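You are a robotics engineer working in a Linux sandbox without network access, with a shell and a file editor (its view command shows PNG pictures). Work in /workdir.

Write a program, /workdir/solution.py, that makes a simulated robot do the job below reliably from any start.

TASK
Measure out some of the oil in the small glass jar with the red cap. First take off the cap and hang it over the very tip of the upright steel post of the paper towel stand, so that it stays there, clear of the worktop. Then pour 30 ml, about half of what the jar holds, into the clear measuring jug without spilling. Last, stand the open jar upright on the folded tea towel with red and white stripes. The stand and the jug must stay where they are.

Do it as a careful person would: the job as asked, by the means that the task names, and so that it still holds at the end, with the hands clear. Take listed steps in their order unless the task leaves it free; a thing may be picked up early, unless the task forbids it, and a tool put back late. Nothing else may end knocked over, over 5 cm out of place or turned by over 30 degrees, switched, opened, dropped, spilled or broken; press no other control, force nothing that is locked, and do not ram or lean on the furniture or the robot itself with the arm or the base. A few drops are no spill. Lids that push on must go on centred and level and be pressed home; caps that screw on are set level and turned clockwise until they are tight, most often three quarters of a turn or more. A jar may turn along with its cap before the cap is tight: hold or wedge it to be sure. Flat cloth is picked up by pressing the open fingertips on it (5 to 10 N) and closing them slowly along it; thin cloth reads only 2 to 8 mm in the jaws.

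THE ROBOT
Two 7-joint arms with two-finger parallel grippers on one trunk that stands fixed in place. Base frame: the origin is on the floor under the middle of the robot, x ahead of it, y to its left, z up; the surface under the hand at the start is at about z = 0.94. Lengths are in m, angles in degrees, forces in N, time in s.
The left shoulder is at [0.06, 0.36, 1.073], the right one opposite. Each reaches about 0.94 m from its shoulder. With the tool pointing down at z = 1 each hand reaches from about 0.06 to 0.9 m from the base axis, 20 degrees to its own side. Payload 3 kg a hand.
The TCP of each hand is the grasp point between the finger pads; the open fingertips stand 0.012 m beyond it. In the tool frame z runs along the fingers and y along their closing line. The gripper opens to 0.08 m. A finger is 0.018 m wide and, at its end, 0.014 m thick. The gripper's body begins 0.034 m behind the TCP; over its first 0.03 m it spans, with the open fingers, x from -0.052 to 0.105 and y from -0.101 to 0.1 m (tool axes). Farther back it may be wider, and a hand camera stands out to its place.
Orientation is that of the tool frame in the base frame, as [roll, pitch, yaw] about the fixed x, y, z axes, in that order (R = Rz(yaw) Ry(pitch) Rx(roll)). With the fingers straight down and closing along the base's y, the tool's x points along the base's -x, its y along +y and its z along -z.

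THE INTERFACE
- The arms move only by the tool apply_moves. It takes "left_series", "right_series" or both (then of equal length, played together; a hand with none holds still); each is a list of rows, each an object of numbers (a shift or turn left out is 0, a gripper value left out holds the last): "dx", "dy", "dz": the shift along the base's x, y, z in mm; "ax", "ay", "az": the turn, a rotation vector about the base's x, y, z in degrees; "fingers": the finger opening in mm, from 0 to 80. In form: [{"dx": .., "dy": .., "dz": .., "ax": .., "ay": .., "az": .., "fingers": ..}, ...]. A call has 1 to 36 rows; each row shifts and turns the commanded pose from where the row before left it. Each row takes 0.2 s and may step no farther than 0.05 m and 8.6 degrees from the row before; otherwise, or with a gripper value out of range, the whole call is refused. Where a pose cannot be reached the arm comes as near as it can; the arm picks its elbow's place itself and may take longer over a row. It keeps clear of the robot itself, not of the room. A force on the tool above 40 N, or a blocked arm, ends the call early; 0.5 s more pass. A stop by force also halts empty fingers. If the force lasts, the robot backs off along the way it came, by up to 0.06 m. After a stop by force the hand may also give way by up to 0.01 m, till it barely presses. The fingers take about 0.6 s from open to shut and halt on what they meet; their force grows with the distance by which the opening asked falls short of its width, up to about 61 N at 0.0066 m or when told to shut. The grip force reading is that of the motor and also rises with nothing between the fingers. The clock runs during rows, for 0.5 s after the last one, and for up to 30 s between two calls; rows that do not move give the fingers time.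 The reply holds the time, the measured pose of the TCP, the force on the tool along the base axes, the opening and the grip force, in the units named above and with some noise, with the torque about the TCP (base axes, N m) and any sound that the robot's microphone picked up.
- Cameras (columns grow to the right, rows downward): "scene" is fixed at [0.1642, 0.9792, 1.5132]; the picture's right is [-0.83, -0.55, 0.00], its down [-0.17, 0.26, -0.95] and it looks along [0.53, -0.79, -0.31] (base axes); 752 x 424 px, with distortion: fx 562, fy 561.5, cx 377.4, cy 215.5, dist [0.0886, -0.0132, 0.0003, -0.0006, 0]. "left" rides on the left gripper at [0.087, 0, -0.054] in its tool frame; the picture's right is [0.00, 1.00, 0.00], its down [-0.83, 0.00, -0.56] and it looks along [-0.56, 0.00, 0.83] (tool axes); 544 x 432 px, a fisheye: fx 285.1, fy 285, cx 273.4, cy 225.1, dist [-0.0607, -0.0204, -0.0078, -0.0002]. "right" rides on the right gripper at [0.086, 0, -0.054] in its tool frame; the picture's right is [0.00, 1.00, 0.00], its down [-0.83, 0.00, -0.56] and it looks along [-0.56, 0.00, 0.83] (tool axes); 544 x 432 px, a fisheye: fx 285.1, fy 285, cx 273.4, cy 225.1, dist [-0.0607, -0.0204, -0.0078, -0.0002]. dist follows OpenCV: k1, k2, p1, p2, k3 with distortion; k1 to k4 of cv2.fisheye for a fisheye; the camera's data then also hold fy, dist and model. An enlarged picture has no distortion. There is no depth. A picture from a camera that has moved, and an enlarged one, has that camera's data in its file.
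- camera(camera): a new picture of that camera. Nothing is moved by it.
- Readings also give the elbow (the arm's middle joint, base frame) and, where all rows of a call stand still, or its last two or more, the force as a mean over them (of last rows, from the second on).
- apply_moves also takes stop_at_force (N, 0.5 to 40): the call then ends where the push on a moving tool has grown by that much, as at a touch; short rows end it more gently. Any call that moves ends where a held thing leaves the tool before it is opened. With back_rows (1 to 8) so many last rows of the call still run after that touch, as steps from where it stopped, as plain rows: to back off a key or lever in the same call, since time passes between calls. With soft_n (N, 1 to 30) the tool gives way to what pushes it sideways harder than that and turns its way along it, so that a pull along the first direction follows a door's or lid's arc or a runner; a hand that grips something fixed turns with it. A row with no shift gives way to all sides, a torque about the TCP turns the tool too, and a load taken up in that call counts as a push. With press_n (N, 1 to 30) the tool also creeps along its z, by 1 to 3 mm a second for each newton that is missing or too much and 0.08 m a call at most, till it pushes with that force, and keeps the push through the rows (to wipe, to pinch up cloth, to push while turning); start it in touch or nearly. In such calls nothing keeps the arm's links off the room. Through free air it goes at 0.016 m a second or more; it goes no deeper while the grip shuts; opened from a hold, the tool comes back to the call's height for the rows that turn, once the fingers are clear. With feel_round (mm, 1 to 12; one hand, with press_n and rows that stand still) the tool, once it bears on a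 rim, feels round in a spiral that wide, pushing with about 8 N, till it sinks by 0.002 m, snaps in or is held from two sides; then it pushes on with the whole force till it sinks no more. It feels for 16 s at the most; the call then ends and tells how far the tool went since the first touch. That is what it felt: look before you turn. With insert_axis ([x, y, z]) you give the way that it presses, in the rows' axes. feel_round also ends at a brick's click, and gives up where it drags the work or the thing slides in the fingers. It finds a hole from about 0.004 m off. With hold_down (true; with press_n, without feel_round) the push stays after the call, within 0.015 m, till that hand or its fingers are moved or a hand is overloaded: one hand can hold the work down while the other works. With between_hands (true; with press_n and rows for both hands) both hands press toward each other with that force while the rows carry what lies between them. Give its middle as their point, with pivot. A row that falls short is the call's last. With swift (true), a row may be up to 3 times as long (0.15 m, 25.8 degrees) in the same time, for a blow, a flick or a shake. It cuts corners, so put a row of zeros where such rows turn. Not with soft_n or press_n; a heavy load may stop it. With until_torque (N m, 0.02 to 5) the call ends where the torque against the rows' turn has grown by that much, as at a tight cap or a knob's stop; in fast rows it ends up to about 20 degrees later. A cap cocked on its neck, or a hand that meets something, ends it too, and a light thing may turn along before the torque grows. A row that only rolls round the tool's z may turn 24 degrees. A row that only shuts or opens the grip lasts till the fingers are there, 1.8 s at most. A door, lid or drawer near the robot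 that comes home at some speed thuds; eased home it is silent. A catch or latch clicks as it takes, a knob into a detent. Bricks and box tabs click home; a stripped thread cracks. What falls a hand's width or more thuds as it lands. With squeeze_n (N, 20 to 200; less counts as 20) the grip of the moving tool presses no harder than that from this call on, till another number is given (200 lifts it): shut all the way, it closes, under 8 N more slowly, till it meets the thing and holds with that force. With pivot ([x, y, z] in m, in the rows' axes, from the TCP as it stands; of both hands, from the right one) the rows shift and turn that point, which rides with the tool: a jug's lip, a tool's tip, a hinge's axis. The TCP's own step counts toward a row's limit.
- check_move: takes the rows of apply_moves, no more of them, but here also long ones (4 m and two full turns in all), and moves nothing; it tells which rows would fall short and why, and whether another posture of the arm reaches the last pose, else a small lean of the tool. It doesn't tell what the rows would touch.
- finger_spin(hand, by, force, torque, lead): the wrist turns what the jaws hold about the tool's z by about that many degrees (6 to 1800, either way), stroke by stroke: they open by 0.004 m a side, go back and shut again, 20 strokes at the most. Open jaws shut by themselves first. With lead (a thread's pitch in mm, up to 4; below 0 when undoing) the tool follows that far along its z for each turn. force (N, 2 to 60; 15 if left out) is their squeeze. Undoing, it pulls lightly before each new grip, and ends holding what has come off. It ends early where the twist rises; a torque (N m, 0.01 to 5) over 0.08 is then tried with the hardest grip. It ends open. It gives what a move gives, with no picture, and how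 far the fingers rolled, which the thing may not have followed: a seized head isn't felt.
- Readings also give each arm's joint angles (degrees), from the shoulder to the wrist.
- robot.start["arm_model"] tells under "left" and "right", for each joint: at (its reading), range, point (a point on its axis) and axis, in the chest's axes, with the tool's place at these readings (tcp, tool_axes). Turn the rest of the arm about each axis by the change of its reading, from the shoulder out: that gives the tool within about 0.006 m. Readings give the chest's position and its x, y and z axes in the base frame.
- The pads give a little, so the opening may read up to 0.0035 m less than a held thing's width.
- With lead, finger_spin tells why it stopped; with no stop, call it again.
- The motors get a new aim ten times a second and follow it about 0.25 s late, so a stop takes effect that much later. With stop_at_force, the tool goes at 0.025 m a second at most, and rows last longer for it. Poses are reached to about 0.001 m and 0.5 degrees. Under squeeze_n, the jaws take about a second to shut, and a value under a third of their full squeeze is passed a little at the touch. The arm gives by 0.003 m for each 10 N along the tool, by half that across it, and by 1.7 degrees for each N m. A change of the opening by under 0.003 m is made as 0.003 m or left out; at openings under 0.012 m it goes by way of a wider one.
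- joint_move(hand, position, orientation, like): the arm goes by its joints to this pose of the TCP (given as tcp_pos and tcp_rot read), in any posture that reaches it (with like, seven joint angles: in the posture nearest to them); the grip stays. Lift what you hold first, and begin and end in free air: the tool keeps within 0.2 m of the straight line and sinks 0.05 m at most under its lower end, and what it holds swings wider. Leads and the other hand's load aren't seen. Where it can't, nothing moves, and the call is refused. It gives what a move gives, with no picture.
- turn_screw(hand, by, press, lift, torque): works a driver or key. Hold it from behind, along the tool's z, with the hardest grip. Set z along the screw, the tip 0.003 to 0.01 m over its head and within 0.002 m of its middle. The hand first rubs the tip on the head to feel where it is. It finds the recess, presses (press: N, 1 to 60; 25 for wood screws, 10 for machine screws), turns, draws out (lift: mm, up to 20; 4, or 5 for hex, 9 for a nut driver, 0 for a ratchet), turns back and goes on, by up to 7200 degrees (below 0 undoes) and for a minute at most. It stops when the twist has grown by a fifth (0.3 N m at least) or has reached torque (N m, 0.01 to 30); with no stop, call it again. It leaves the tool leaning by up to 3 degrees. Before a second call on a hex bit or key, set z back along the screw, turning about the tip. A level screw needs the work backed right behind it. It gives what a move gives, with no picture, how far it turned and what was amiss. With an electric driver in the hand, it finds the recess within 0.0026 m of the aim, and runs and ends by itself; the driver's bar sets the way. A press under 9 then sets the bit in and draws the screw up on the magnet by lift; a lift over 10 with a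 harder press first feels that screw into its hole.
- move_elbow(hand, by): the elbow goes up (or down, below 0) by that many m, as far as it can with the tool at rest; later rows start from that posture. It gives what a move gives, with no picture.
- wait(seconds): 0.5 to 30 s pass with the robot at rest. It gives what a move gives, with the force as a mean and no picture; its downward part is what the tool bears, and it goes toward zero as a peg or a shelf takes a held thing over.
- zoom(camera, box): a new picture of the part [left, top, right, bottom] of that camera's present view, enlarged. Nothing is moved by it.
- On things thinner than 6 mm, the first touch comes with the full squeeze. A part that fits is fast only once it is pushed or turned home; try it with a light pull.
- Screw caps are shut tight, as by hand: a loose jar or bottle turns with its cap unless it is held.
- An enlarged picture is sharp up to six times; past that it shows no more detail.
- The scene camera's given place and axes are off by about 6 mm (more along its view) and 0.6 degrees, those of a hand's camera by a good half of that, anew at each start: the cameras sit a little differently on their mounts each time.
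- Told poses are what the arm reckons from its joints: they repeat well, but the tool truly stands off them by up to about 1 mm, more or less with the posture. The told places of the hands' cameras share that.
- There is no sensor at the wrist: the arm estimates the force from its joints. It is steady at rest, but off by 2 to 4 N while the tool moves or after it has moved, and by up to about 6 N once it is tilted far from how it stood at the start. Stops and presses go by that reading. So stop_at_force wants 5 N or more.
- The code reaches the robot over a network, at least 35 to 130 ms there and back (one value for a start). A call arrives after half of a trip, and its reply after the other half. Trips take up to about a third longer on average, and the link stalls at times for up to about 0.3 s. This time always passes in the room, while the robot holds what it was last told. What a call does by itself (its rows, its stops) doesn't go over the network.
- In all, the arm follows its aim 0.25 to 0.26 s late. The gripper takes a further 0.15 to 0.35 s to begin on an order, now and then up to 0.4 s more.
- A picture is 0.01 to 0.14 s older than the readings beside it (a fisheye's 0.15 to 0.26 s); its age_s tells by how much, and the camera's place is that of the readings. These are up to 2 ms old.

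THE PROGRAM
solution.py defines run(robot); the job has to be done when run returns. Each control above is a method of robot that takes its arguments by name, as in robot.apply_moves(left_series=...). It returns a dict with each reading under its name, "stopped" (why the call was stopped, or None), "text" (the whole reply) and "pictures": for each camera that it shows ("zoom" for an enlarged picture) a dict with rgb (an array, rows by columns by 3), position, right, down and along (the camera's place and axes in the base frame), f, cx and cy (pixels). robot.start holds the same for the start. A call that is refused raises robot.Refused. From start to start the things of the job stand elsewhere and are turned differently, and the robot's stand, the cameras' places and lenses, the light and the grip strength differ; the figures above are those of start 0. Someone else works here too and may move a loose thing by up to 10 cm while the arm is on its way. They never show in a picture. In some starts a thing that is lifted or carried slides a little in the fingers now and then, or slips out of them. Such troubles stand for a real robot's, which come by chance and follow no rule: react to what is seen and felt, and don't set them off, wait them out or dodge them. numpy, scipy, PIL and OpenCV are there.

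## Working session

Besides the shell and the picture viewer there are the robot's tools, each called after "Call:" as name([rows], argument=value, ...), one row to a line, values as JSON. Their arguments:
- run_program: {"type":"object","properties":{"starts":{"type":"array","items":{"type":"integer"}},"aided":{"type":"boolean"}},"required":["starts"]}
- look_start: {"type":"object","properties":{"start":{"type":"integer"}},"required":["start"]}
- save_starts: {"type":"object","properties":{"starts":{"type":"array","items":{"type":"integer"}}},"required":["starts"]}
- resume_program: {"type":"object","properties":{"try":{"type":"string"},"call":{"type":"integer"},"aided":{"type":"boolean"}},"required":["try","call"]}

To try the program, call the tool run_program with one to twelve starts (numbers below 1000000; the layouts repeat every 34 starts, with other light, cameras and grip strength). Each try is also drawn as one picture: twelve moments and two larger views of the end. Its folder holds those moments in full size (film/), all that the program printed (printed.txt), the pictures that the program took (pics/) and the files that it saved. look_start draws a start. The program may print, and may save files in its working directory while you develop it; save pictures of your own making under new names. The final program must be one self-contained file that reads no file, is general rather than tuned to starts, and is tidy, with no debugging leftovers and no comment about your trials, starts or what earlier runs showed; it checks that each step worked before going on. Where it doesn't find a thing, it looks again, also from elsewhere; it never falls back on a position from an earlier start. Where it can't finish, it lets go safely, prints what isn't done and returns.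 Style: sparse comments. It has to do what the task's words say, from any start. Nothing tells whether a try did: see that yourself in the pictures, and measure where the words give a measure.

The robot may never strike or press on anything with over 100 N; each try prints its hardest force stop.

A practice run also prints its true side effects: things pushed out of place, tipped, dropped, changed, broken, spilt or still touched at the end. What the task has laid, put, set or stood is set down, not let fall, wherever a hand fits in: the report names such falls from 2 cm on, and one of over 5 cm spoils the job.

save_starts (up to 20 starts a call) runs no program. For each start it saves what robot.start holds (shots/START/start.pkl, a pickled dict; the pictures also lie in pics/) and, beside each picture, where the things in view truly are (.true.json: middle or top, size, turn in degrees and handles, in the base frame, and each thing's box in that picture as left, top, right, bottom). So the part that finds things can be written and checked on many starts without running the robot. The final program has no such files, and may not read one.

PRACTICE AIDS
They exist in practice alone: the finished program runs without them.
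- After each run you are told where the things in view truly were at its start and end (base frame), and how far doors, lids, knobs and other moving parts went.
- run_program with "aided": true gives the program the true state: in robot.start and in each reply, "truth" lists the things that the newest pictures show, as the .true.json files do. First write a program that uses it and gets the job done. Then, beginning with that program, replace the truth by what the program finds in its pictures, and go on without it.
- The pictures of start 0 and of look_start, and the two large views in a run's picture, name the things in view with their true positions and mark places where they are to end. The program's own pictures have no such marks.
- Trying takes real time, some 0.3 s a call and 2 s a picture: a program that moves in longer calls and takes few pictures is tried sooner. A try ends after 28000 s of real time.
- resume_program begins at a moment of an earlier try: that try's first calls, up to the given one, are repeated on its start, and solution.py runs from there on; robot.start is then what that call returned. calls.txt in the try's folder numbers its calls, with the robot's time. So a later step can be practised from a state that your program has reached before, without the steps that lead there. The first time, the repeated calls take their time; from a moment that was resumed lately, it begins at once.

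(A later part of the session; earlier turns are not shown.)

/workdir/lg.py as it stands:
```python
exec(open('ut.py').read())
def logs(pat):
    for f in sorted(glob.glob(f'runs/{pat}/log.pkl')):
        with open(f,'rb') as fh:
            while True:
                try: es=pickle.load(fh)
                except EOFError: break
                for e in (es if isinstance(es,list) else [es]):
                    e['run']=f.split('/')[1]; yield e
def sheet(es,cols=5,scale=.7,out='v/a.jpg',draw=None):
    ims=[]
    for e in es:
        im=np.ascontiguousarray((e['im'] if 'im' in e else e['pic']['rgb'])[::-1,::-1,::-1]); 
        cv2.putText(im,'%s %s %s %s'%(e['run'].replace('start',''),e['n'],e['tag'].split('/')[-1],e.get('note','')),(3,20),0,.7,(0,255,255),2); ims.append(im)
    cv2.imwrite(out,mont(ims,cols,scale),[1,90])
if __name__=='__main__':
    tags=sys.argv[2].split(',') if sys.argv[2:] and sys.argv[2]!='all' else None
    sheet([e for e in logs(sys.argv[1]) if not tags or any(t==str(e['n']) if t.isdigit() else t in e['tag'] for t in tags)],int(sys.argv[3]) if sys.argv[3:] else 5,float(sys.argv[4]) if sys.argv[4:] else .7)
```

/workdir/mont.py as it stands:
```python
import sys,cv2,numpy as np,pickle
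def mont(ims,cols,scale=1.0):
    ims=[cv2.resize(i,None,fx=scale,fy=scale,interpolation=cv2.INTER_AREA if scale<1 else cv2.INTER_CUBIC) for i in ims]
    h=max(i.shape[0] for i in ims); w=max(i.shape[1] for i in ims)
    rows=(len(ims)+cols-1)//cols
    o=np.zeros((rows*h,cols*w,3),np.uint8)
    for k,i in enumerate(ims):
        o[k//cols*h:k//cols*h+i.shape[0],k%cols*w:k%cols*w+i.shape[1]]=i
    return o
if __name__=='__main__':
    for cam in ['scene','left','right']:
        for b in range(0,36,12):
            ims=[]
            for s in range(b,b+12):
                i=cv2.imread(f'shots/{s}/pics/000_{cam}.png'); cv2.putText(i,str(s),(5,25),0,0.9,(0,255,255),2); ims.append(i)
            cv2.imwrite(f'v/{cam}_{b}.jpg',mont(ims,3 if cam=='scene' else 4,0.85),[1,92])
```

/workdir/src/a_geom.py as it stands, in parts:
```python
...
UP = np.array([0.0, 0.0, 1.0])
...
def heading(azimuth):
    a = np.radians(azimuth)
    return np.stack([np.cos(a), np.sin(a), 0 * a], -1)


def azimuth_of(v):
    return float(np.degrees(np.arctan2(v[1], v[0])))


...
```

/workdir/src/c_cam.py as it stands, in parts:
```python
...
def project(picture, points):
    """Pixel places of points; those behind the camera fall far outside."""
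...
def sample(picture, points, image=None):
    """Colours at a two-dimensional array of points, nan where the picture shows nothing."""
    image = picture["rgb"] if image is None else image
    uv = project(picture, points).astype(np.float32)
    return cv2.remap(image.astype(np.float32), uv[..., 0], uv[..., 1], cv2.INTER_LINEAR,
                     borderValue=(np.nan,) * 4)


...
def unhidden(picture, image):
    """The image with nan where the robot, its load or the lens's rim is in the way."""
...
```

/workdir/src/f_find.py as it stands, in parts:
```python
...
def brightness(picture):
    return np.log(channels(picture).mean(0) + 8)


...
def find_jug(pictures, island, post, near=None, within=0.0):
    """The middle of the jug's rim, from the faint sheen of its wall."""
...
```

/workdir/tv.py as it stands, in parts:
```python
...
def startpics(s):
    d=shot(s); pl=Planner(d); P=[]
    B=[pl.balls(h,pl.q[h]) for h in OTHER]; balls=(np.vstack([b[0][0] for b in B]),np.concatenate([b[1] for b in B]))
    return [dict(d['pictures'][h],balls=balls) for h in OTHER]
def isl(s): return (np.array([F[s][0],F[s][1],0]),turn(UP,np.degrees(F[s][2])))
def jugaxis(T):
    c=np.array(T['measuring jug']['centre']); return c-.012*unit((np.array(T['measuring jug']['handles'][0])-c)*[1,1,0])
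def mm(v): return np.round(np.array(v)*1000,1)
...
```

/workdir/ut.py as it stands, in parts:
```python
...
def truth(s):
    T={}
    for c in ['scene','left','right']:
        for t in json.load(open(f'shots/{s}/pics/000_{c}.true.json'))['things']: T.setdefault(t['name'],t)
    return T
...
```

```bash
cd /workdir; cat runs/011_start34/dev.txt | cut -c1-220
```

```text
      find_island (([0.305, 0.0975, 0.0] yaw-0) 0.7091) (3.0s)
      find_stand ([0.631, -0.1621, 1.254] 0.9989) (0.7s)
      find_jug ([0.5524, 0.2858, 1.085] 0.7954) (0.8s)
1 survey/look_over/reach joint 5.6 left [0.4697, 0.2984, 1.3261] F [0.5, -0.5, -0.2] w 0.0801 0.0801  dq 0
3   PIC survey/look_over left {} TRUE foot [0.558, 0.074, 0.9395] 0 145.0 cap [0.558, 0.074, 1.046] 0
      find_jug ([0.5575, 0.284, 1.085] 0.6612) (1.6s)
      find_towel (([0.861, 0.3672, 0.954] yaw148) 0.7387999892234802) (0.2s)
      find_cap ([0.5564, 0.0745, 1.046] 0.9437) (0.9s)
4 park/reach joint 11.3 left [0.4205, 0.3899, 1.3723] F [1.0, 0.2, 0.8] w 0.0801 0.0801  dq 0
5 pick_jar/reach joint 15.1 right [0.557, 0.0748, 1.1157] F [-0.5, -1.1, 1.1] w 0.0801 0.0801  dq 3
7   PIC pick_jar/centre_cap/see_cap right {} TRUE foot [0.558, 0.074, 0.9395] 0 145.0 cap [0.558, 0.074, 1.046] 0
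      fit_cap ([0.5552, 0.0723, 1.0453] 0.9779) (0.6s)
8 pick_jar/centre_cap/slide apply 22.1 right [0.5565, 0.0746, 1.1162] F [0.1, 0.4, 0.4] w 0.0801 0.0801  
10   PIC pick_jar/centre_cap/see_cap right {} TRUE foot [0.558, 0.074, 0.9395] 0 145.0 cap [0.558, 0.074, 1.046] 0
      fit_cap ([0.5599, 0.0714, 1.0461] 0.9928) (0.6s)
11 pick_jar/approach/slide apply 25.4 right [0.5583, 0.0739, 1.0757] F [-0.4, 0.7, 2.0] w 0.0801 0.0801  
12 pick_jar/approach/feel apply 28.2 right [0.5585, 0.0742, 1.0362] F [-0.7, 1.1, 1.6] w 0.0801 0.0801  
14   PIC pick_jar/see_cap right {} TRUE foot [0.558, 0.074, 0.9395] 0 145.0 cap [0.558, 0.074, 1.046] 0
      fit_cap ([0.558, 0.0746, 1.046] 0.7923) (0.0s)
15 pick_jar/lift_jar/shut_on/grip apply 31.4 right [0.5584, 0.0742, 1.0364] F [-0.9, 1.1, 1.5] w 0.0801 0.0385  
16 pick_jar/lift_jar/shift/slide apply 33.6 right [0.5585, 0.0738, 1.0566] F [-0.5, 0.8, -1.0] w 0.0801 0.0385  
17 pick_jar/lift_jar/shift/slide apply 35.2 right [0.5581, 0.0741, 1.1166] F [0.6, -0.5, -1.0] w 0.0801 0.0385  
18 give_to_holder/present/reach joint 36.9 right [0.4004, 0.0, 1.3612] F [0.7, 0.2, -0.9] w 0.0801 0.0385  dq 1
19 give_to_holder/stand_by/reach joint 38.8 left [0.4094, 0.216, 1.3161] F [-0.7, 4.2, -1.0] w 0.0801 0.0385  dq 1
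20 give_to_holder/stand_by/reach joint 40.6 left [0.3997, 0.12, 1.3074] F [0.5, 4.4, 0.1] w 0.0801 0.0385  dq 1
22   PIC give_to_holder/hanging_foot/see_cap right {'right': [0.4, -0.0, 1.265]} TRUE foot [0.4, 0.0, 1.2645] 0 134.0 cap [0.401, 0.0, 1.371] 0
      fit_cap ([0.4, -0.0, 1.3712] 0.7547) (0.0s)
23   PIC give_to_holder left {'right': [0.4, -0.0, 1.2652]} TRUE foot [0.4, 0.0, 1.2645] 0 134.0 cap [0.401, 0.0, 1.371] 0
      fit_label (50.1968 [0.405, 0.0, 1.2647] 0.6650000214576721) (0.0s)
24 give_to_holder/present/reach joint 43.8 right [0.4003, 0.0001, 1.3606] F [0.3, -0.2, 0.1] w 0.0801 0.0385  dq 1
26   PIC give_to_holder/hanging_foot/see_cap right {'right': [0.4, -0.0, 1.265]} TRUE foot [0.4, 0.0, 1.2645] 0 174.0 cap [0.4, 0.0, 1.371] 0
      fit_cap ([0.4, -0.0, 1.3711] 0.8223) (0.0s)
27   PIC give_to_holder left {'right': [0.4, -0.0, 1.2651]} TRUE foot [0.4, 0.0, 1.2645] 0 174.0 cap [0.401, 0.0, 1.371] 0
      fit_label (90.1969 [0.4045, 0.0, 1.2646] 0.8623999953269958) (0.0s)
28 give_to_holder/take_jar/approach/slide apply 47.2 left [0.4, 0.0383, 1.3067] F [-0.2, 4.7, -2.7] w 0.0801 0.0385  
29 give_to_holder/take_jar/approach/feel apply 50.0 left [0.4006, -0.0013, 1.3069] F [-0.6, 4.4, -0.8] w 0.0801 0.0385  
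30 give_to_holder/take_jar/shut_on/grip apply 52.3 left [0.4002, -0.0017, 1.3069] F [-0.2, 4.1, -1.2] w 0.0447 0.0385  
31 give_to_holder/take_jar/let_go/grip apply 54.1 right [0.4002, 0.0, 1.3611] F [0.1, -0.5, 1.8] w 0.0447 0.0796  
32 unscrew/back_off/shift/slide apply 55.5 right [0.4002, 0.0, 1.3999] F [-0.4, 0.0, -0.3] w 0.0447 0.0796  
33 unscrew/reach joint 57.7 right [0.3651, -0.0473, 1.4526] F [0.1, -0.2, -0.1] w 0.0447 0.0796  dq 7
34 unscrew/reach joint 58.7 right [0.3992, -0.0001, 1.4063] F [0.8, 0.3, 1.5] w 0.0447 0.0796  dq 6
36   PIC unscrew/see_cap right {'left': [0.4, -0.0, 1.2651]} TRUE foot [0.4, 0.0, 1.2645] 0 174.0 cap [0.4, 0.0, 1.371] 0
      fit_cap ([0.4005, 0.0003, 1.3713] 0.9844) (0.2s)
37 unscrew/approach/slide apply 60.9 right [0.3998, 0.0001, 1.4059] F [1.0, 0.2, 1.7] w 0.0447 0.0796  
38 unscrew/approach/feel apply 63.5 right [0.4002, 0.0004, 1.3665] F [-0.2, 0.2, 1.5] w 0.0447 0.0796  
39 unscrew/shut_on/grip apply 65.6 right [0.4002, 0.0004, 1.3666] F [-0.3, 0.2, 1.5] w 0.0447 0.0374  
40 unscrew/slide apply 71.6 right [0.3998, 0.0002, 1.3673] F [-0.3, -0.6, 3.3] w 0.0447 0.0374  
41 unscrew finge 90.5 right [0.4002, 0.0, 1.374] F [0.2, 0.3, 0.4] w 0.0447 0.0378 it has come off its thread and is still held 0.0], [0.0, 0.0, 1.0]]|fingers rolled: -250.0|strokes: 2|stopped: it has come off its thread
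42 unscrew/shut_on/grip apply 91.9 right [0.4002, 0.0, 1.3739] F [0.1, 0.3, 0.5] w 0.0447 0.0378  
43 unscrew/feel apply 93.9 right [0.4003, -0.0003, 1.3864] F [0.2, 0.5, -0.2] w 0.0447 0.0378  
44 regrip_cap/feel apply 97.0 right [0.3997, -0.0005, 1.3678] F [0.2, 1.5, 1.7] w 0.0447 0.0378 stopped in row 13 (right hand): the force on the tool changed by as much as was asked; the commanded pose now lies on the ro
45 regrip_cap/let_go/grip apply 99.1 right [0.3997, -0.0006, 1.3677] F [0.0, 1.2, 1.0] w 0.0447 0.07  
46 regrip_cap/back_off/shift/slide apply 100.7 right [0.4, -0.001, 1.4281] F [-0.3, 0.9, 0.2] w 0.0447 0.07  
47 regrip_cap/reach joint 102.7 right [0.3669, -0.0432, 1.4582] F [-0.3, 1.0, -0.7] w 0.0447 0.07  dq 1
48 regrip_cap/reach joint 104.4 right [0.3732, -0.0295, 1.4325] F [-2.1, 0.9, 2.0] w 0.0447 0.07  dq 1
49 regrip_cap/reach joint 106.1 right [0.4006, -0.0574, 1.4067] F [-1.8, 2.6, 1.6] w 0.0447 0.07  dq 1
51   PIC regrip_cap/see_cap right {'left': [0.4005, 0.0005, 1.2633]} TRUE foot [0.4, 0.0, 1.2625] 0 173.0 cap [0.4, 0.0, 1.372] 0
      fit_cap ([0.3999, 0.0005, 1.373] 0.8953) (0.0s)
52 regrip_cap/approach/slide apply 108.5 right [0.3997, -0.032, 1.3889] F [-0.2, 2.6, 2.6] w 0.0447 0.07  
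53 regrip_cap/approach/feel apply 111.2 right [0.4001, 0.0006, 1.366] F [-1.2, 1.6, 2.1] w 0.0447 0.07  
54 regrip_cap/shut_on/grip apply 114.4 right [0.4001, 0.0007, 1.366] F [-0.2, 1.4, 2.0] w 0.0447 0.0383  
55 regrip_cap/shift/slide apply 117.6 right [0.3998, 0.0011, 1.4062] F [-1.5, 1.6, 1.1] w 0.0447 0.0383  
56 regrip_cap/back_off/shift/slide apply 119.2 right [0.4001, -0.0481, 1.4402] F [-1.1, 2.2, 2.0] w 0.0447 0.0383  
57 hang_cap/reach joint 121.8 right [0.5293, -0.1744, 1.3524] F [-2.2, 1.5, 1.6] w 0.0447 0.0383  dq 0
58 hang_cap/reach joint 123.3 right [0.563, -0.1482, 1.2835] F [-1.6, 0.9, 2.8] w 0.0447 0.0383  dq 1
59 hang_cap/see_post/slide apply 124.1 right [0.5629, -0.1483, 1.2838] F [-1.7, 0.9, 2.9] w 0.0447 0.0383  
61   PIC hang_cap/see_post right {'left': [0.4005, 0.0005, 1.2633]} TRUE foot [0.4, 0.0, 1.2625] 0 173.0 cap [0.563, -0.149, 1.29] 0
62 hang_cap/see_post/slide apply 126.5 right [0.5744, -0.1819, 1.2835] F [-0.9, 2.1, 2.0] w 0.0447 0.0383  
64   PIC hang_cap/see_post right {'left': [0.4005, 0.0005, 1.2633]} TRUE foot [0.4, 0.0, 1.2625] 0 173.0 cap [0.574, -0.182, 1.29] 0
65 hang_cap/see_post/slide apply 129.0 right [0.5859, -0.2149, 1.2839] F [-2.8, 2.4, 2.2] w 0.0447 0.0383  
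67   PIC hang_cap/see_post right {'left': [0.4005, 0.0005, 1.2633]} TRUE foot [0.4, 0.0, 1.2625] 0 173.0 cap [0.586, -0.215, 1.29] 0
      fit_post ([0.6338, -0.1605, 1.2538] 0.7762) (4.3s)
68   PIC hang_cap/see_cap right {'left': [0.4005, 0.0005, 1.2633]} TRUE foot [0.4, 0.0, 1.2625] 0 173.0 cap [0.586, -0.215, 1.29] 0
      fit_cap ([0.5858, -0.2148, 1.2907] 0.7004) (0.0s)
69 hang_cap/shift/slide apply 136.4 right [0.6349, -0.1603, 1.2785] F [-2.6, 0.2, 1.9] w 0.0447 0.0383  
70 hang_cap/feel apply 140.8 right [0.6344, -0.1604, 1.2496] F [-0.8, 0.7, 3.2] w 0.0447 0.0383 stopped in row 19 (right hand): the force on the tool changed by as much as was asked; the commanded pose now lies on the ro
71 hang_cap/let_go/grip apply 142.6 right [0.6345, -0.1605, 1.2496] F [-1.0, 0.9, 2.6] w 0.0447 0.0603  
72 hang_cap/back_off/shift/slide apply 144.4 right [0.58, -0.1792, 1.2896] F [-0.7, 1.0, 2.7] w 0.0447 0.0603  
74   PIC hang_cap/see_cap right {'left': [0.4005, 0.0005, 1.2633]} TRUE foot [0.4, 0.0, 1.2625] 0 173.0 cap [0.634, -0.162, 1.255] 8
      fit_cap ([0.6392, -0.1592, 1.2565] 0.6413) (0.0s)
75 hang_cap/grip apply 147.7 right [0.5801, -0.1794, 1.2897] F [-0.7, 0.9, 2.7] w 0.0447 0.0801  
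76 pour/measure_oil/measure_oil/show_jar/slide apply 148.6 left [0.3996, -0.0025, 1.3064] F [-1.0, 3.5, -2.1] w 0.0447 0.0801  
77 pour/measure_oil/measure_oil/reach joint 150.3 right [0.5174, -0.1532, 1.2855] F [-2.0, 1.4, 0.5] w 0.0447 0.0801  dq 1
78 pour/measure_oil/measure_oil/reach joint 152.1 right [0.3998, -0.076, 1.3445] F [-1.1, 1.5, 2.1] w 0.0447 0.0801  dq 0
80   PIC pour/measure_oil/measure_oil/see_ring right {'left': [0.4, -0.0, 1.265]} TRUE foot [0.4, -0.001, 1.2645] 0 173.0 cap [0.634, -0.162, 1.255] 8
      fit_ring ([0.399, 0.0, 1.2638] 0.6576) (0.0s)
      fit_level (0.0506 0.27810001373291016) (0.0s)
LEVEL 50.60
TILT 83.06
81 pour/tip_jar/tip_jar/back_off/shift/slide apply 155.8 left [0.3994, 0.0481, 1.3064] F [1.2, 2.8, -0.7] w 0.0447 0.0801  
82 pour/tip_jar/tip_jar/reach joint 158.4 left [0.5105, 0.3466, 1.249] F [0.2, 3.5, 0.5] w 0.0447 0.0801  dq 0
83 pour/tip_jar/tip_jar/slide apply 161.4 left [0.4932, 0.3711, 1.2698] F [-0.6, 2.0, 0.9] w 0.0447 0.0801  
85   PIC pour/tip_jar/tip_jar/jug_stayed left {'left': [0.4716, 0.4009, 1.2474]} TRUE foot [0.497, 0.366, 1.2245] 55 -148.0 cap [0.634, -0.162, 1.255] 8
      find_jug ([0.5568, 0.2864, 1.085] 0.8284) (0.0s)
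      find_jug ([0.5568, 0.2864, 1.085] 0.8284) (0.1s)
86 pour/tip_jar/tip_jar/slide apply 165.5 left [0.5177, 0.3364, 1.1396] F [0.0, 0.7, -1.0] w 0.0447 0.0801  
87 pour/tip_jar/tip_jar apply 170.1 left [0.5159, 0.3397, 1.1227] F [-0.8, 1.3, 1.8] w 0.0447 0.0801  
89 pour/tip_jar/tip_jar apply 178.3 left [0.5183, 0.3363, 1.1403] F [-0.1, 2.3, -1.2] w 0.0447 0.0801  
90 pour/tip_jar/tip_jar/slide apply 180.7 left [0.5104, 0.3479, 1.2492] F [-0.5, 2.4, -2.0] w 0.0447 0.0801  
91 pour/measure_oil/measure_oil/show_jar/reach joint 182.5 left [0.3993, 0.0477, 1.3084] F [-0.1, 4.8, -2.3] w 0.0447 0.0801  dq 1
92 pour/measure_oil/measure_oil/show_jar/slide apply 183.9 left [0.3988, -0.0026, 1.3081] F [0.5, 4.2, -2.7] w 0.0447 0.0801  
93 pour/measure_oil/measure_oil/reach joint 184.8 right [0.3999, -0.0765, 1.3286] F [-1.8, 2.0, 3.1] w 0.0447 0.0801  dq 0
95   PIC pour/measure_oil/measure_oil/see_ring right {'left': [0.4, 0.0, 1.265]} TRUE foot [0.399, -0.001, 1.2655] 0 174.0 cap [0.634, -0.162, 1.255] 8
      fit_ring ([0.3988, 0.0, 1.2653] 0.6428) (0.0s)
      fit_level (0.0346 0.26409998536109924) (0.0s)
LEVEL 34.61
TILT 85.25
96 pour/tip_jar/tip_jar/back_off/shift/slide apply 188.5 left [0.3994, 0.0477, 1.308] F [-1.5, 2.8, -3.4] w 0.0447 0.0801  
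97 pour/tip_jar/tip_jar/reach joint 191.1 left [0.5103, 0.3461, 1.2487] F [-0.3, 4.4, -0.8] w 0.0442 0.0801  dq 1
98 pour/tip_jar/tip_jar/reach/slide apply 192.6 left [0.5096, 0.3498, 1.248] F [0.3, 3.8, -0.5] w 0.0442 0.0801  
99 pour/tip_jar/tip_jar/slide apply 194.8 left [0.4929, 0.3707, 1.27] F [0.3, 1.7, 0.1] w 0.0442 0.0801  
101   PIC pour/tip_jar/tip_jar/jug_stayed left {'left': [0.4716, 0.4009, 1.2474]} TRUE foot [0.497, 0.365, 1.2235] 55 -150.0 cap [0.634, -0.162, 1.255] 8
      find_jug ([0.5591, 0.2807, 1.085] 0.8242) (0.0s)
      find_jug ([0.5591, 0.2807, 1.085] 0.8242) (0.1s)
102 pour/tip_jar/tip_jar/slide apply 199.1 left [0.5184, 0.3366, 1.1401] F [0.5, 2.8, -0.1] w 0.0442 0.0801  
103 pour/tip_jar/tip_jar apply 204.1 left [0.5164, 0.3395, 1.1221] F [-0.9, 1.1, 1.1] w 0.0442 0.0801  
105 pour/tip_jar/tip_jar apply 212.3 left [0.5188, 0.337, 1.1401] F [0.4, 0.2, -1.1] w 0.044 0.0801  
106 pour/tip_jar/tip_jar/slide apply 214.7 left [0.5102, 0.3474, 1.249] F [-0.1, 2.2, -1.7] w 0.044 0.0801  
107 pour/measure_oil/measure_oil/show_jar/reach joint 216.5 left [0.399, 0.0473, 1.3077] F [1.0, 4.2, -1.2] w 0.044 0.0801  dq 0
108 pour/measure_oil/measure_oil/show_jar/slide apply 217.9 left [0.3999, -0.0029, 1.307] F [1.7, 3.9, -1.9] w 0.044 0.0801  
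109 pour/measure_oil/measure_oil/reach/slide apply 218.7 right [0.4, -0.0765, 1.3238] F [0.0, 2.0, 3.6] w 0.044 0.0801  
111   PIC pour/measure_oil/measure_oil/see_ring right {'left': [0.4, -0.0, 1.265]} TRUE foot [0.4, -0.003, 1.2655] 0 166.0 cap [0.634, -0.162, 1.255] 8
      fit_ring ([0.3996, 0.0, 1.2655] 0.6624) (0.0s)
      fit_level (0.0281 0.3028999865055084) (0.0s)
LEVEL 28.11
112 take_neck/back_off/shift/slide apply 222.4 right [0.4001, -0.1181, 1.3514] F [-0.7, 3.2, 1.6] w 0.044 0.0801  
113 take_neck/pass_jar/stand_by/reach joint 224.1 right [0.4, -0.1202, 1.2845] F [-0.9, 3.5, 3.9] w 0.044 0.0801  dq 0
115   PIC take_neck/pass_jar/see_ring right {'left': [0.4, -0.0, 1.2655]} TRUE foot [0.4, -0.003, 1.2655] 0 166.0 cap [0.634, -0.162, 1.255] 8
      fit_ring ([0.3998, 0.0, 1.2663] 0.7556) (0.0s)
116 take_neck/pass_jar/take_jar/approach/slide apply 227.4 right [0.4004, -0.038, 1.2835] F [-0.5, 2.8, 4.1] w 0.044 0.0801  
117 take_neck/pass_jar/take_jar/approach/feel apply 230.2 right [0.3999, 0.0021, 1.2836] F [-0.8, 2.7, 3.2] w 0.044 0.0801  
118 take_neck/pass_jar/take_jar/shut_on/grip apply 232.2 right [0.3996, 0.002, 1.2836] F [-1.5, 2.7, 3.1] w 0.044 0.0444  
119 take_neck/pass_jar/take_jar/let_go/grip apply 234.0 left [0.3997, -0.0026, 1.308] F [0.1, 3.7, -1.8] w 0.0801 0.0444  
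120 take_neck/pass_jar/back_off/shift/slide apply 236.0 left [0.3993, 0.0877, 1.3078] F [-0.6, 3.6, -3.0] w 0.0801 0.0444  
121 take_neck/reach joint 239.2 left [0.4171, 0.0502, 1.4401] F [-0.1, 2.1, -1.2] w 0.0801 0.0444  dq 2
122 take_neck/reach joint 240.6 left [0.4007, 0.0453, 1.4192] F [-0.4, 1.8, -0.9] w 0.0801 0.0444  dq 0
124   PIC take_neck/see_ring left {'right': [0.4, -0.0, 1.2663]} TRUE foot [0.4, -0.003, 1.2645] 0 166.0 cap [0.634, -0.162, 1.255] 8
      fit_ring ([0.4, -0.0, 1.2647] 0.7182) (0.0s)
125 take_neck/take_jar/approach/slide apply 243.2 left [0.4002, 0.0245, 1.3934] F [1.4, 2.5, -0.1] w 0.0801 0.0444  
126 take_neck/take_jar/approach/feel apply 246.0 left [0.3998, -0.0007, 1.3622] F [1.2, 1.3, 0.2] w 0.0801 0.0444  
127 take_neck/take_jar/shut_on/grip apply 248.2 left [0.3998, -0.0009, 1.3622] F [1.5, 1.4, 0.2] w 0.0326 0.0444  
128 take_neck/take_jar/let_go/grip apply 250.0 right [0.3998, 0.0018, 1.2831] F [-1.0, 3.3, 3.8] w 0.0326 0.0801  
129 take_neck/back_off/shift/slide apply 252.4 right [0.3996, -0.1187, 1.2829] F [-1.2, 4.3, 3.5] w 0.0326 0.0801  
130 stand_jar/reach joint 254.7 left [0.7643, 0.3922, 1.2125] F [0.3, 3.0, -0.2] w 0.0317 0.0801  dq 5
132   PIC stand_jar/towel_stayed left {'left': [0.763, 0.3925, 1.1155]} TRUE foot [0.767, 0.392, 1.1095] 1 -120.0 cap [0.634, -0.162, 1.255] 8
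      find_towel (([0.873, 0.3672, 0.954] yaw136) 0.6162999868392944) (0.1s)
133 stand_jar/slide apply 258.4 left [0.8614, 0.3672, 1.1624] F [-1.2, 1.9, 1.2] w 0.0317 0.0801  
134 stand_jar/slide apply 260.4 left [0.8612, 0.3677, 1.0832] F [0.8, 3.0, 1.1] w 0.0317 0.0801  
135 stand_jar/feel apply 263.9 left [0.8609, 0.3675, 1.0595] F [1.0, 2.0, -0.2] w 0.0317 0.0801 stopped in row 15 (left hand): the force on the tool changed by as much as was asked; the commanded pose now lies on the row
136 stand_jar/let_go/grip apply 265.8 left [0.8608, 0.3675, 1.0596] F [0.8, 2.1, -0.2] w 0.0596 0.0801  
137 stand_jar/back_off/shift/slide apply 267.1 left [0.8396, 0.3726, 1.0866] F [1.4, 1.7, -0.8] w 0.0596 0.0801  
138 stand_jar/shift/slide apply 268.5 left [0.8396, 0.3736, 1.1264] F [-0.3, 3.8, -0.6] w 0.0596 0.0801  
140   PIC stand_jar left {} TRUE foot [0.863, 0.367, 0.9565] 0 -120.0 cap [0.634, -0.162, 1.255] 8
141 stand_jar/shift/slide apply 271.4 left [0.8394, 0.3726, 1.1866] F [0.1, 1.0, -0.8] w 0.0596 0.0801  
      fit_label (157.1808 [0.8594, 0.3684, 0.9595] 0.6071000099182129) (0.0s)
```

```bash
cd /workdir; cat ut.py; cat > /tmp/h1.py <<'P'
exec(open('tv.py').read())
es=[]
for e in logs('011_*'):
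    if e['tag']=='survey/look_over' or 'jug_stayed' in e['tag'] and e['n']<90:
        T=e['T']; j=T['measuring jug']; ax=jugaxis(T); h=np.array(j['handles'][0])
        print(e['run'],e['tag'],j, mm(h-ax))
        im=e['pic']['rgb'].copy(); u,v=project(e['pic'],np.r_[ax[:2],1.03]).astype(int)
        im=cv2.copyMakeBorder(im,200,200,200,200,0)[v+200-130:v+200+130,u+200-130:u+200+130]
        e['im']=cv2.resize(im,None,fx=2,fy=2); es.append(e)
sheet(es,5,.75)
P
python3 /tmp/h1.py
```

```text
import json,pickle,glob,time,sys
for _f in sorted(glob.glob('src/*.py')): exec(compile(open(_f).read(),_f,'exec'))
from mont import mont
np.set_printoptions(precision=4,suppress=True,linewidth=170)
def load(f):
    j=json.load(open(f[:-4]+'.json')); p={k:(np.array(v) if isinstance(v,list) else v) for k,v in j.items()}
    p['rgb']=cv2.imread(f)[:,:,::-1].copy(); return p
def shot(s): return pickle.load(open(f'shots/{s}/start.pkl','rb'))
def truth(s):
    T={}
    for c in ['scene','left','right']:
        for t in json.load(open(f'shots/{s}/pics/000_{c}.true.json'))['things']: T.setdefault(t['name'],t)
    return T
def u8(im,g=1): return (255*(np.clip(np.nan_to_num(im),0,255)/255.)**g).astype(np.uint8)
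def save(f,im): cv2.imwrite(f,im[:,:,::-1] if im.ndim==3 else im,[1,92])
011_start34 survey/look_over {'name': 'measuring jug', 'centre': [0.55, 0.274, 1.012], 'size': [0.173, 0.12, 0.145], 'yaw': -116.0, 'tilt': 0, 'foot_top_z': [0.94, 1.085], 'handles': [[0.515, 0.201, 1.02]]} [-40.2 -83.8   8. ]
011_start34 pour/tip_jar/tip_jar/jug_stayed {'name': 'measuring jug', 'centre': [0.55, 0.274, 1.012], 'size': [0.173, 0.12, 0.145], 'yaw': -116.0, 'tilt': 0, 'foot_top_z': [0.94, 1.085], 'handles': [[0.515, 0.201, 1.02]]} [-40.2 -83.8   8. ]
011_start36 survey/look_over {'name': 'measuring jug', 'centre': [0.475, 0.14, 1.012], 'size': [0.173, 0.12, 0.145], 'yaw': 115.0, 'tilt': 0, 'foot_top_z': [0.94, 1.085], 'handles': [[0.441, 0.213, 1.02]]} [-39.1  83.9   8. ]
011_start36 pour/tip_jar/tip_jar/jug_stayed {'name': 'measuring jug', 'centre': [0.475, 0.14, 1.012], 'size': [0.173, 0.12, 0.145], 'yaw': 115.0, 'tilt': 0, 'foot_top_z': [0.94, 1.085], 'handles': [[0.441, 0.213, 1.02]]} [-39.1  83.9   8. ]
011_start39 survey/look_over {'name': 'measuring jug', 'centre': [0.519, 0.245, 1.012], 'size': [0.173, 0.12, 0.145], 'yaw': -175.0, 'tilt': 0, 'foot_top_z': [0.94, 1.085], 'handles': [[0.439, 0.238, 1.02]]} [-92.  -8.   8.]
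011_start39 pour/tip_jar/tip_jar/jug_stayed {'name': 'measuring jug', 'centre': [0.519, 0.245, 1.012], 'size': [0.173, 0.12, 0.145], 'yaw': -175.0, 'tilt': 0, 'foot_top_z': [0.94, 1.085], 'handles': [[0.439, 0.238, 1.02]]} [-92.  -8.   8.]
011_start40 survey/look_over {'name': 'measuring jug', 'centre': [0.306, 0.588, 1.012], 'size': [0.173, 0.12, 0.145], 'yaw': 21.0, 'tilt': 0, 'foot_top_z': [0.94, 1.085], 'handles': [[0.381, 0.617, 1.02]]} [86.2 33.3  8. ]
011_start41 survey/look_over {'name': 'measuring jug', 'centre': [0.724, 0.116, 1.012], 'size': [0.173, 0.12, 0.145], 'yaw': -170.0, 'tilt': 0, 'foot_top_z': [0.94, 1.085], 'handles': [[0.645, 0.102, 1.02]]} [-90.8 -16.1   8. ]
011_start46 survey/look_over {'name': 'measuring jug', 'centre': [0.653, 0.138, 1.012], 'size': [0.173, 0.12, 0.145], 'yaw': -21.0, 'tilt': 0, 'foot_top_z': [0.94, 1.085], 'handles': [[0.727, 0.109, 1.02]]} [ 85.2 -33.4   8. ]
```

View /workdir/v/a.jpg

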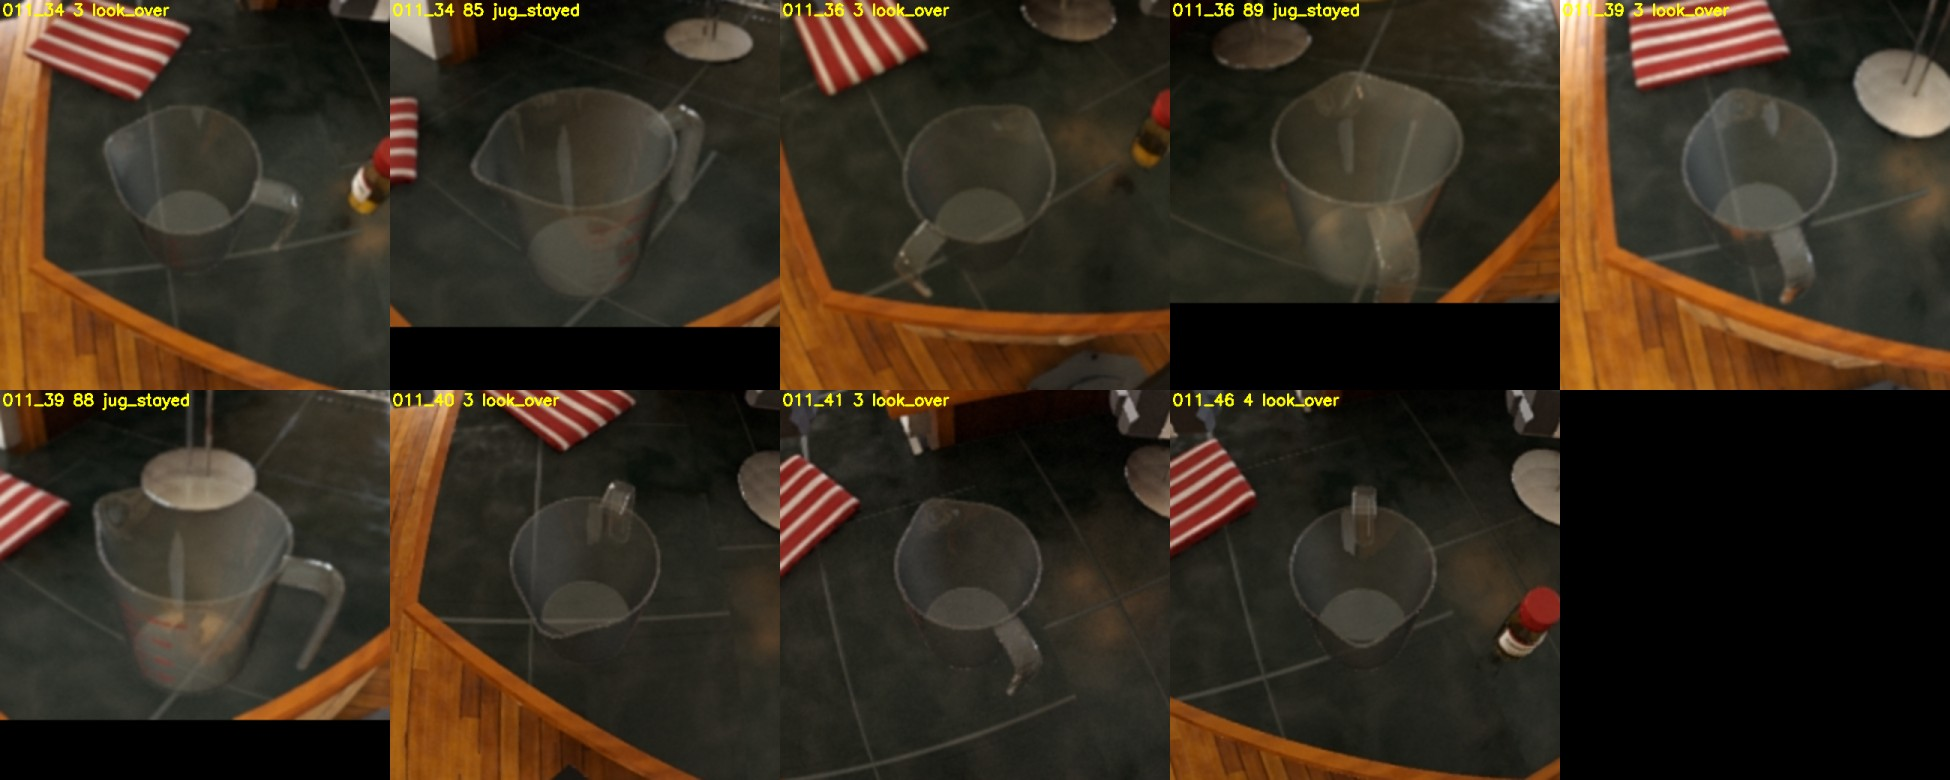

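```bash
cd /workdir; cat > /tmp/h2.py <<'P'
exec(open('tv.py').read())
def find_handle(pictures, jug, zz=0.012, lane=0.005, flank=0.017):
    ways = heading(np.arange(0, 360, 3))[:, None]
    bar = jug - zz * UP + np.linspace(0.068, 0.09, 8)[:, None] * ways
    total = 0
    for picture in pictures:
        image = unhidden(picture, brightness(picture))
        lanes = [sample(picture, bar + r * np.cross(UP, ways), image) for r in (-lane, 0, lane, -flank, flank)]
        ridge = np.min(lanes[:3], axis=0) - np.maximum(lanes[3], lanes[4])
        total = total + np.nan_to_num(np.clip(ridge / 0.25, -1, 1)).mean(1)
    return ways[total.argmax(), 0], total.max() / len(pictures), total/len(pictures)
es=[e for e in logs('011_*') if e['tag']=='survey/look_over']
for kw in [dict(),dict(zz=.018),dict(zz=.006),dict(lane=.003),dict(flank=.02)]:
    print(kw)
    for e in es:
        T=e['T']; ax=jugaxis(T); h=azimuth_of(np.array(T['measuring jug']['handles'][0])-ax)
        jug,_=find_jug([e['pic']],e['island'],e['know']['tip'],np.r_[ax[:2],1.085],.01)
        w,f,t=find_handle([e['pic']],jug,**kw); far=np.abs((np.arange(0,360,3)-h+180)%360-180)>25
        print('  ',e['run'],round((azimuth_of(w)-h+180)%360-180),round(f,2),round(t[far].max(),2))
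for s in range(34):
    T=truth(s); ax=jugaxis(T); h=azimuth_of(np.array(T['measuring jug']['handles'][0])-ax); P=startpics(s)
    o=[]
    for p in P:
        jug,ff=find_jug([p],isl(s),np.zeros(3),np.r_[ax[:2],1.085],.01)
        w,f,t=find_handle([p],jug); far=np.abs((np.arange(0,360,3)-h+180)%360-180)>25
        o+=[round(ff,2),round((azimuth_of(w)-h+180)%360-180),round(f,2),round(t[far].max(),2),'|']
    print(s,*o)
P
python3 /tmp/h2.py
```

```text
{}
   011_start34 -4 1.0 0.3
   011_start36 11 0.57 0.16
   011_start39 -5 0.96 0.39
   011_start40 3 0.62 0.22
   011_start41 -4 1.0 0.37
   011_start46 -3 1.0 0.24
{'zz': 0.018}
   011_start34 -1 1.0 0.3
   011_start36 5 0.64 0.21
   011_start39 -5 1.0 0.47
   011_start40 3 0.9 0.19
   011_start41 -1 1.0 0.32
   011_start46 -3 1.0 0.22
{'zz': 0.006}
   011_start34 -7 1.0 0.29
   011_start36 11 0.42 0.14
   011_start39 -8 0.91 0.39
   011_start40 3 0.29 0.28
   011_start41 -4 1.0 0.29
   011_start46 -3 0.93 0.32
{'lane': 0.003}
   011_start34 -4 1.0 0.38
   011_start36 11 0.65 0.2
   011_start39 -5 0.99 0.5
   011_start40 3 0.75 0.27
   011_start41 -4 1.0 0.46
   011_start46 -3 1.0 0.31
{'flank': 0.02}
   011_start34 -4 1.0 0.37
   011_start36 11 0.69 0.25
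   011_start39 -8 0.98 0.51
   011_start40 3 0.6 0.28
   011_start41 -4 1.0 0.51
   011_start46 -3 1.0 0.29
0 0.72 -7 1.0 0.39 | 0.74 -1 0.8 0.27 |
1 0.73 -2 0.7 0.12 | 0.66 -2 0.83 0.28 |
2 0.73 -1 1.0 0.21 | 0.7 -121 0.02 0.02 |
3 0.68 -6 0.9 0.21 | 0.61 36 0.48 0.48 |
4 0.81 6 0.76 0.28 | 0.93 3 1.0 0.23 |
5 0.88 -2 0.88 0.15 | 0.61 -2 0.39 0.12 |
6 0.78 0 0.83 0.71 | 0.66 -117 0.21 0.21 |
7 0.93 2 1.0 0.28 | 0.58 77 0.47 0.47 |
8 0.5 71 0.92 0.92 | 0.68 44 0.52 0.52 |
9 0.96 4 1.0 0.09 | 0.85 4 0.78 0.24 |
10 0.56 -4 1.0 0.27 | 0.67 -1 0.39 0.01 |
11 0.56 -2 1.0 0.14 | 0.66 -107 0.19 0.19 |
12 0.98 0 0.92 0.18 | 0.86 0 0.93 0.37 |
13 0.82 1 0.35 0.3 | 0.8 -2 0.52 0.44 |
14 0.65 5 0.88 0.28 | 0.99 -1 1.0 0.11 |
15 0.52 4 0.96 0.48 | 0.93 1 0.86 0.39 |
16 0.66 -4 1.0 0.31 | 0.71 -4 0.21 0.15 |
17 0.66 -4 0.97 0.2 | 0.69 116 0.84 0.84 |
18 0.65 -88 0.22 0.22 | 0.74 -1 0.54 0.1 |
19 0.54 2 1.0 0.32 | 0.44 128 0.2 0.2 |
20 0.85 1 0.92 0.78 | 0.71 -152 0.36 0.36 |
21 0.77 -2 1.0 0.31 | 0.72 100 0.49 0.49 |
22 0.76 1 0.51 0.37 | 0.68 28 0.05 0.05 |
23 0.85 -140 0.31 0.31 | 0.81 -137 0.3 0.3 |
24 0.71 7 0.57 0.3 | 0.81 4 0.25 0.19 |
25 0.48 0 0.57 0.49 | 0.51 168 0.71 0.71 |
26 0.85 -2 0.98 0.69 | 0.78 -179 0.68 0.68 |
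27 0.76 1 0.88 0.42 | 0.67 4 0.62 0.05 |
28 0.78 1 0.92 0.29 | 0.76 -2 0.83 0.12 |
29 0.49 -100 1.0 1.0 | 0.78 152 0.19 0.19 |
30 0.86 -3 1.0 0.21 | 0.63 -3 0.4 0.21 |
31 0.71 5 0.51 0.22 | 0.64 -112 0.15 0.15 |
32 0.9 -59 0.25 0.25 | 0.77 -5 0.96 0.3 |
33 0.88 -3 0.96 0.24 | 0.84 -3 0.62 0.19 |
```

```bash
cd /workdir; grep -h -A1 "hanging_foot/see_cap" runs/011_*/dev.txt | cut -c1-230; python3 lg.py "011_*" hanging_foot 6 .6
```

```text
22   PIC give_to_holder/hanging_foot/see_cap right {'right': [0.4, -0.0, 1.265]} TRUE foot [0.4, 0.0, 1.2645] 0 134.0 cap [0.401, 0.0, 1.371] 0
      fit_cap ([0.4, -0.0, 1.3712] 0.7547) (0.0s)
--
26   PIC give_to_holder/hanging_foot/see_cap right {'right': [0.4, -0.0, 1.265]} TRUE foot [0.4, 0.0, 1.2645] 0 174.0 cap [0.4, 0.0, 1.371] 0
      fit_cap ([0.4, -0.0, 1.3711] 0.8223) (0.0s)
--
22   PIC give_to_holder/hanging_foot/see_cap right {'right': [0.4, -0.0, 1.265]} TRUE foot [0.4, 0.002, 1.2645] 0 -16.0 cap [0.4, 0.002, 1.371] 0
      fit_cap ([0.4, -0.0, 1.371] 0.8005) (0.0s)
--
29   PIC give_to_holder/hanging_foot/see_cap right {'right': [0.4, -0.0, 1.265]} TRUE foot [0.4, -0.001, 1.2655] 1 164.0 cap [0.4, -0.002, 1.372] 1
      fit_cap ([0.4, -0.0, 1.3719] 0.5741) (0.0s)
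--
25   PIC give_to_holder/hanging_foot/see_cap right {'right': [0.4, -0.0, 1.265]} TRUE foot [0.4, 0.001, 1.2655] 0 -138.0 cap [0.4, 0.001, 1.372] 0
      fit_cap ([0.4, -0.0, 1.3724] 0.7787) (0.0s)
--
29   PIC give_to_holder/hanging_foot/see_cap right {'right': [0.4, -0.0, 1.265]} TRUE foot [0.401, 0.001, 1.2635] 0 -168.0 cap [0.401, 0.001, 1.37] 0
      fit_cap ([0.4, -0.0, 1.3714] 0.5907) (0.0s)
--
29   PIC give_to_holder/hanging_foot/see_cap left {'left': [0.4, 0.0, 1.265]} TRUE foot [0.4, 0.0, 1.2645] 0 -72.0 cap [0.401, 0.0, 1.371] 0
      fit_cap ([0.4, 0.0, 1.3714] 0.6413) (0.0s)
--
35   PIC give_to_holder/hanging_foot/see_cap left {'left': [0.4, 0.0, 1.265]} TRUE foot [0.401, 0.0, 1.2645] 1 169.0 cap [0.401, 0.0, 1.371] 1
      fit_cap ([0.4, 0.0, 1.3701] 0.6909) (0.0s)
--
23   PIC give_to_holder/hanging_foot/see_cap right {'right': [0.4, -0.0, 1.265]} TRUE foot [0.4, 0.001, 1.2655] 0 26.0 cap [0.4, 0.001, 1.372] 0
      fit_cap ([0.4, -0.0, 1.3714] 0.751) (0.0s)
--
30   PIC give_to_holder/hanging_foot/see_cap right {'right': [0.4, -0.0, 1.265]} TRUE foot [0.4, 0.001, 1.2645] 0 -154.0 cap [0.4, 0.001, 1.371] 0
      fit_cap ([0.4, -0.0, 1.369] 0.3398) (0.0s)
```

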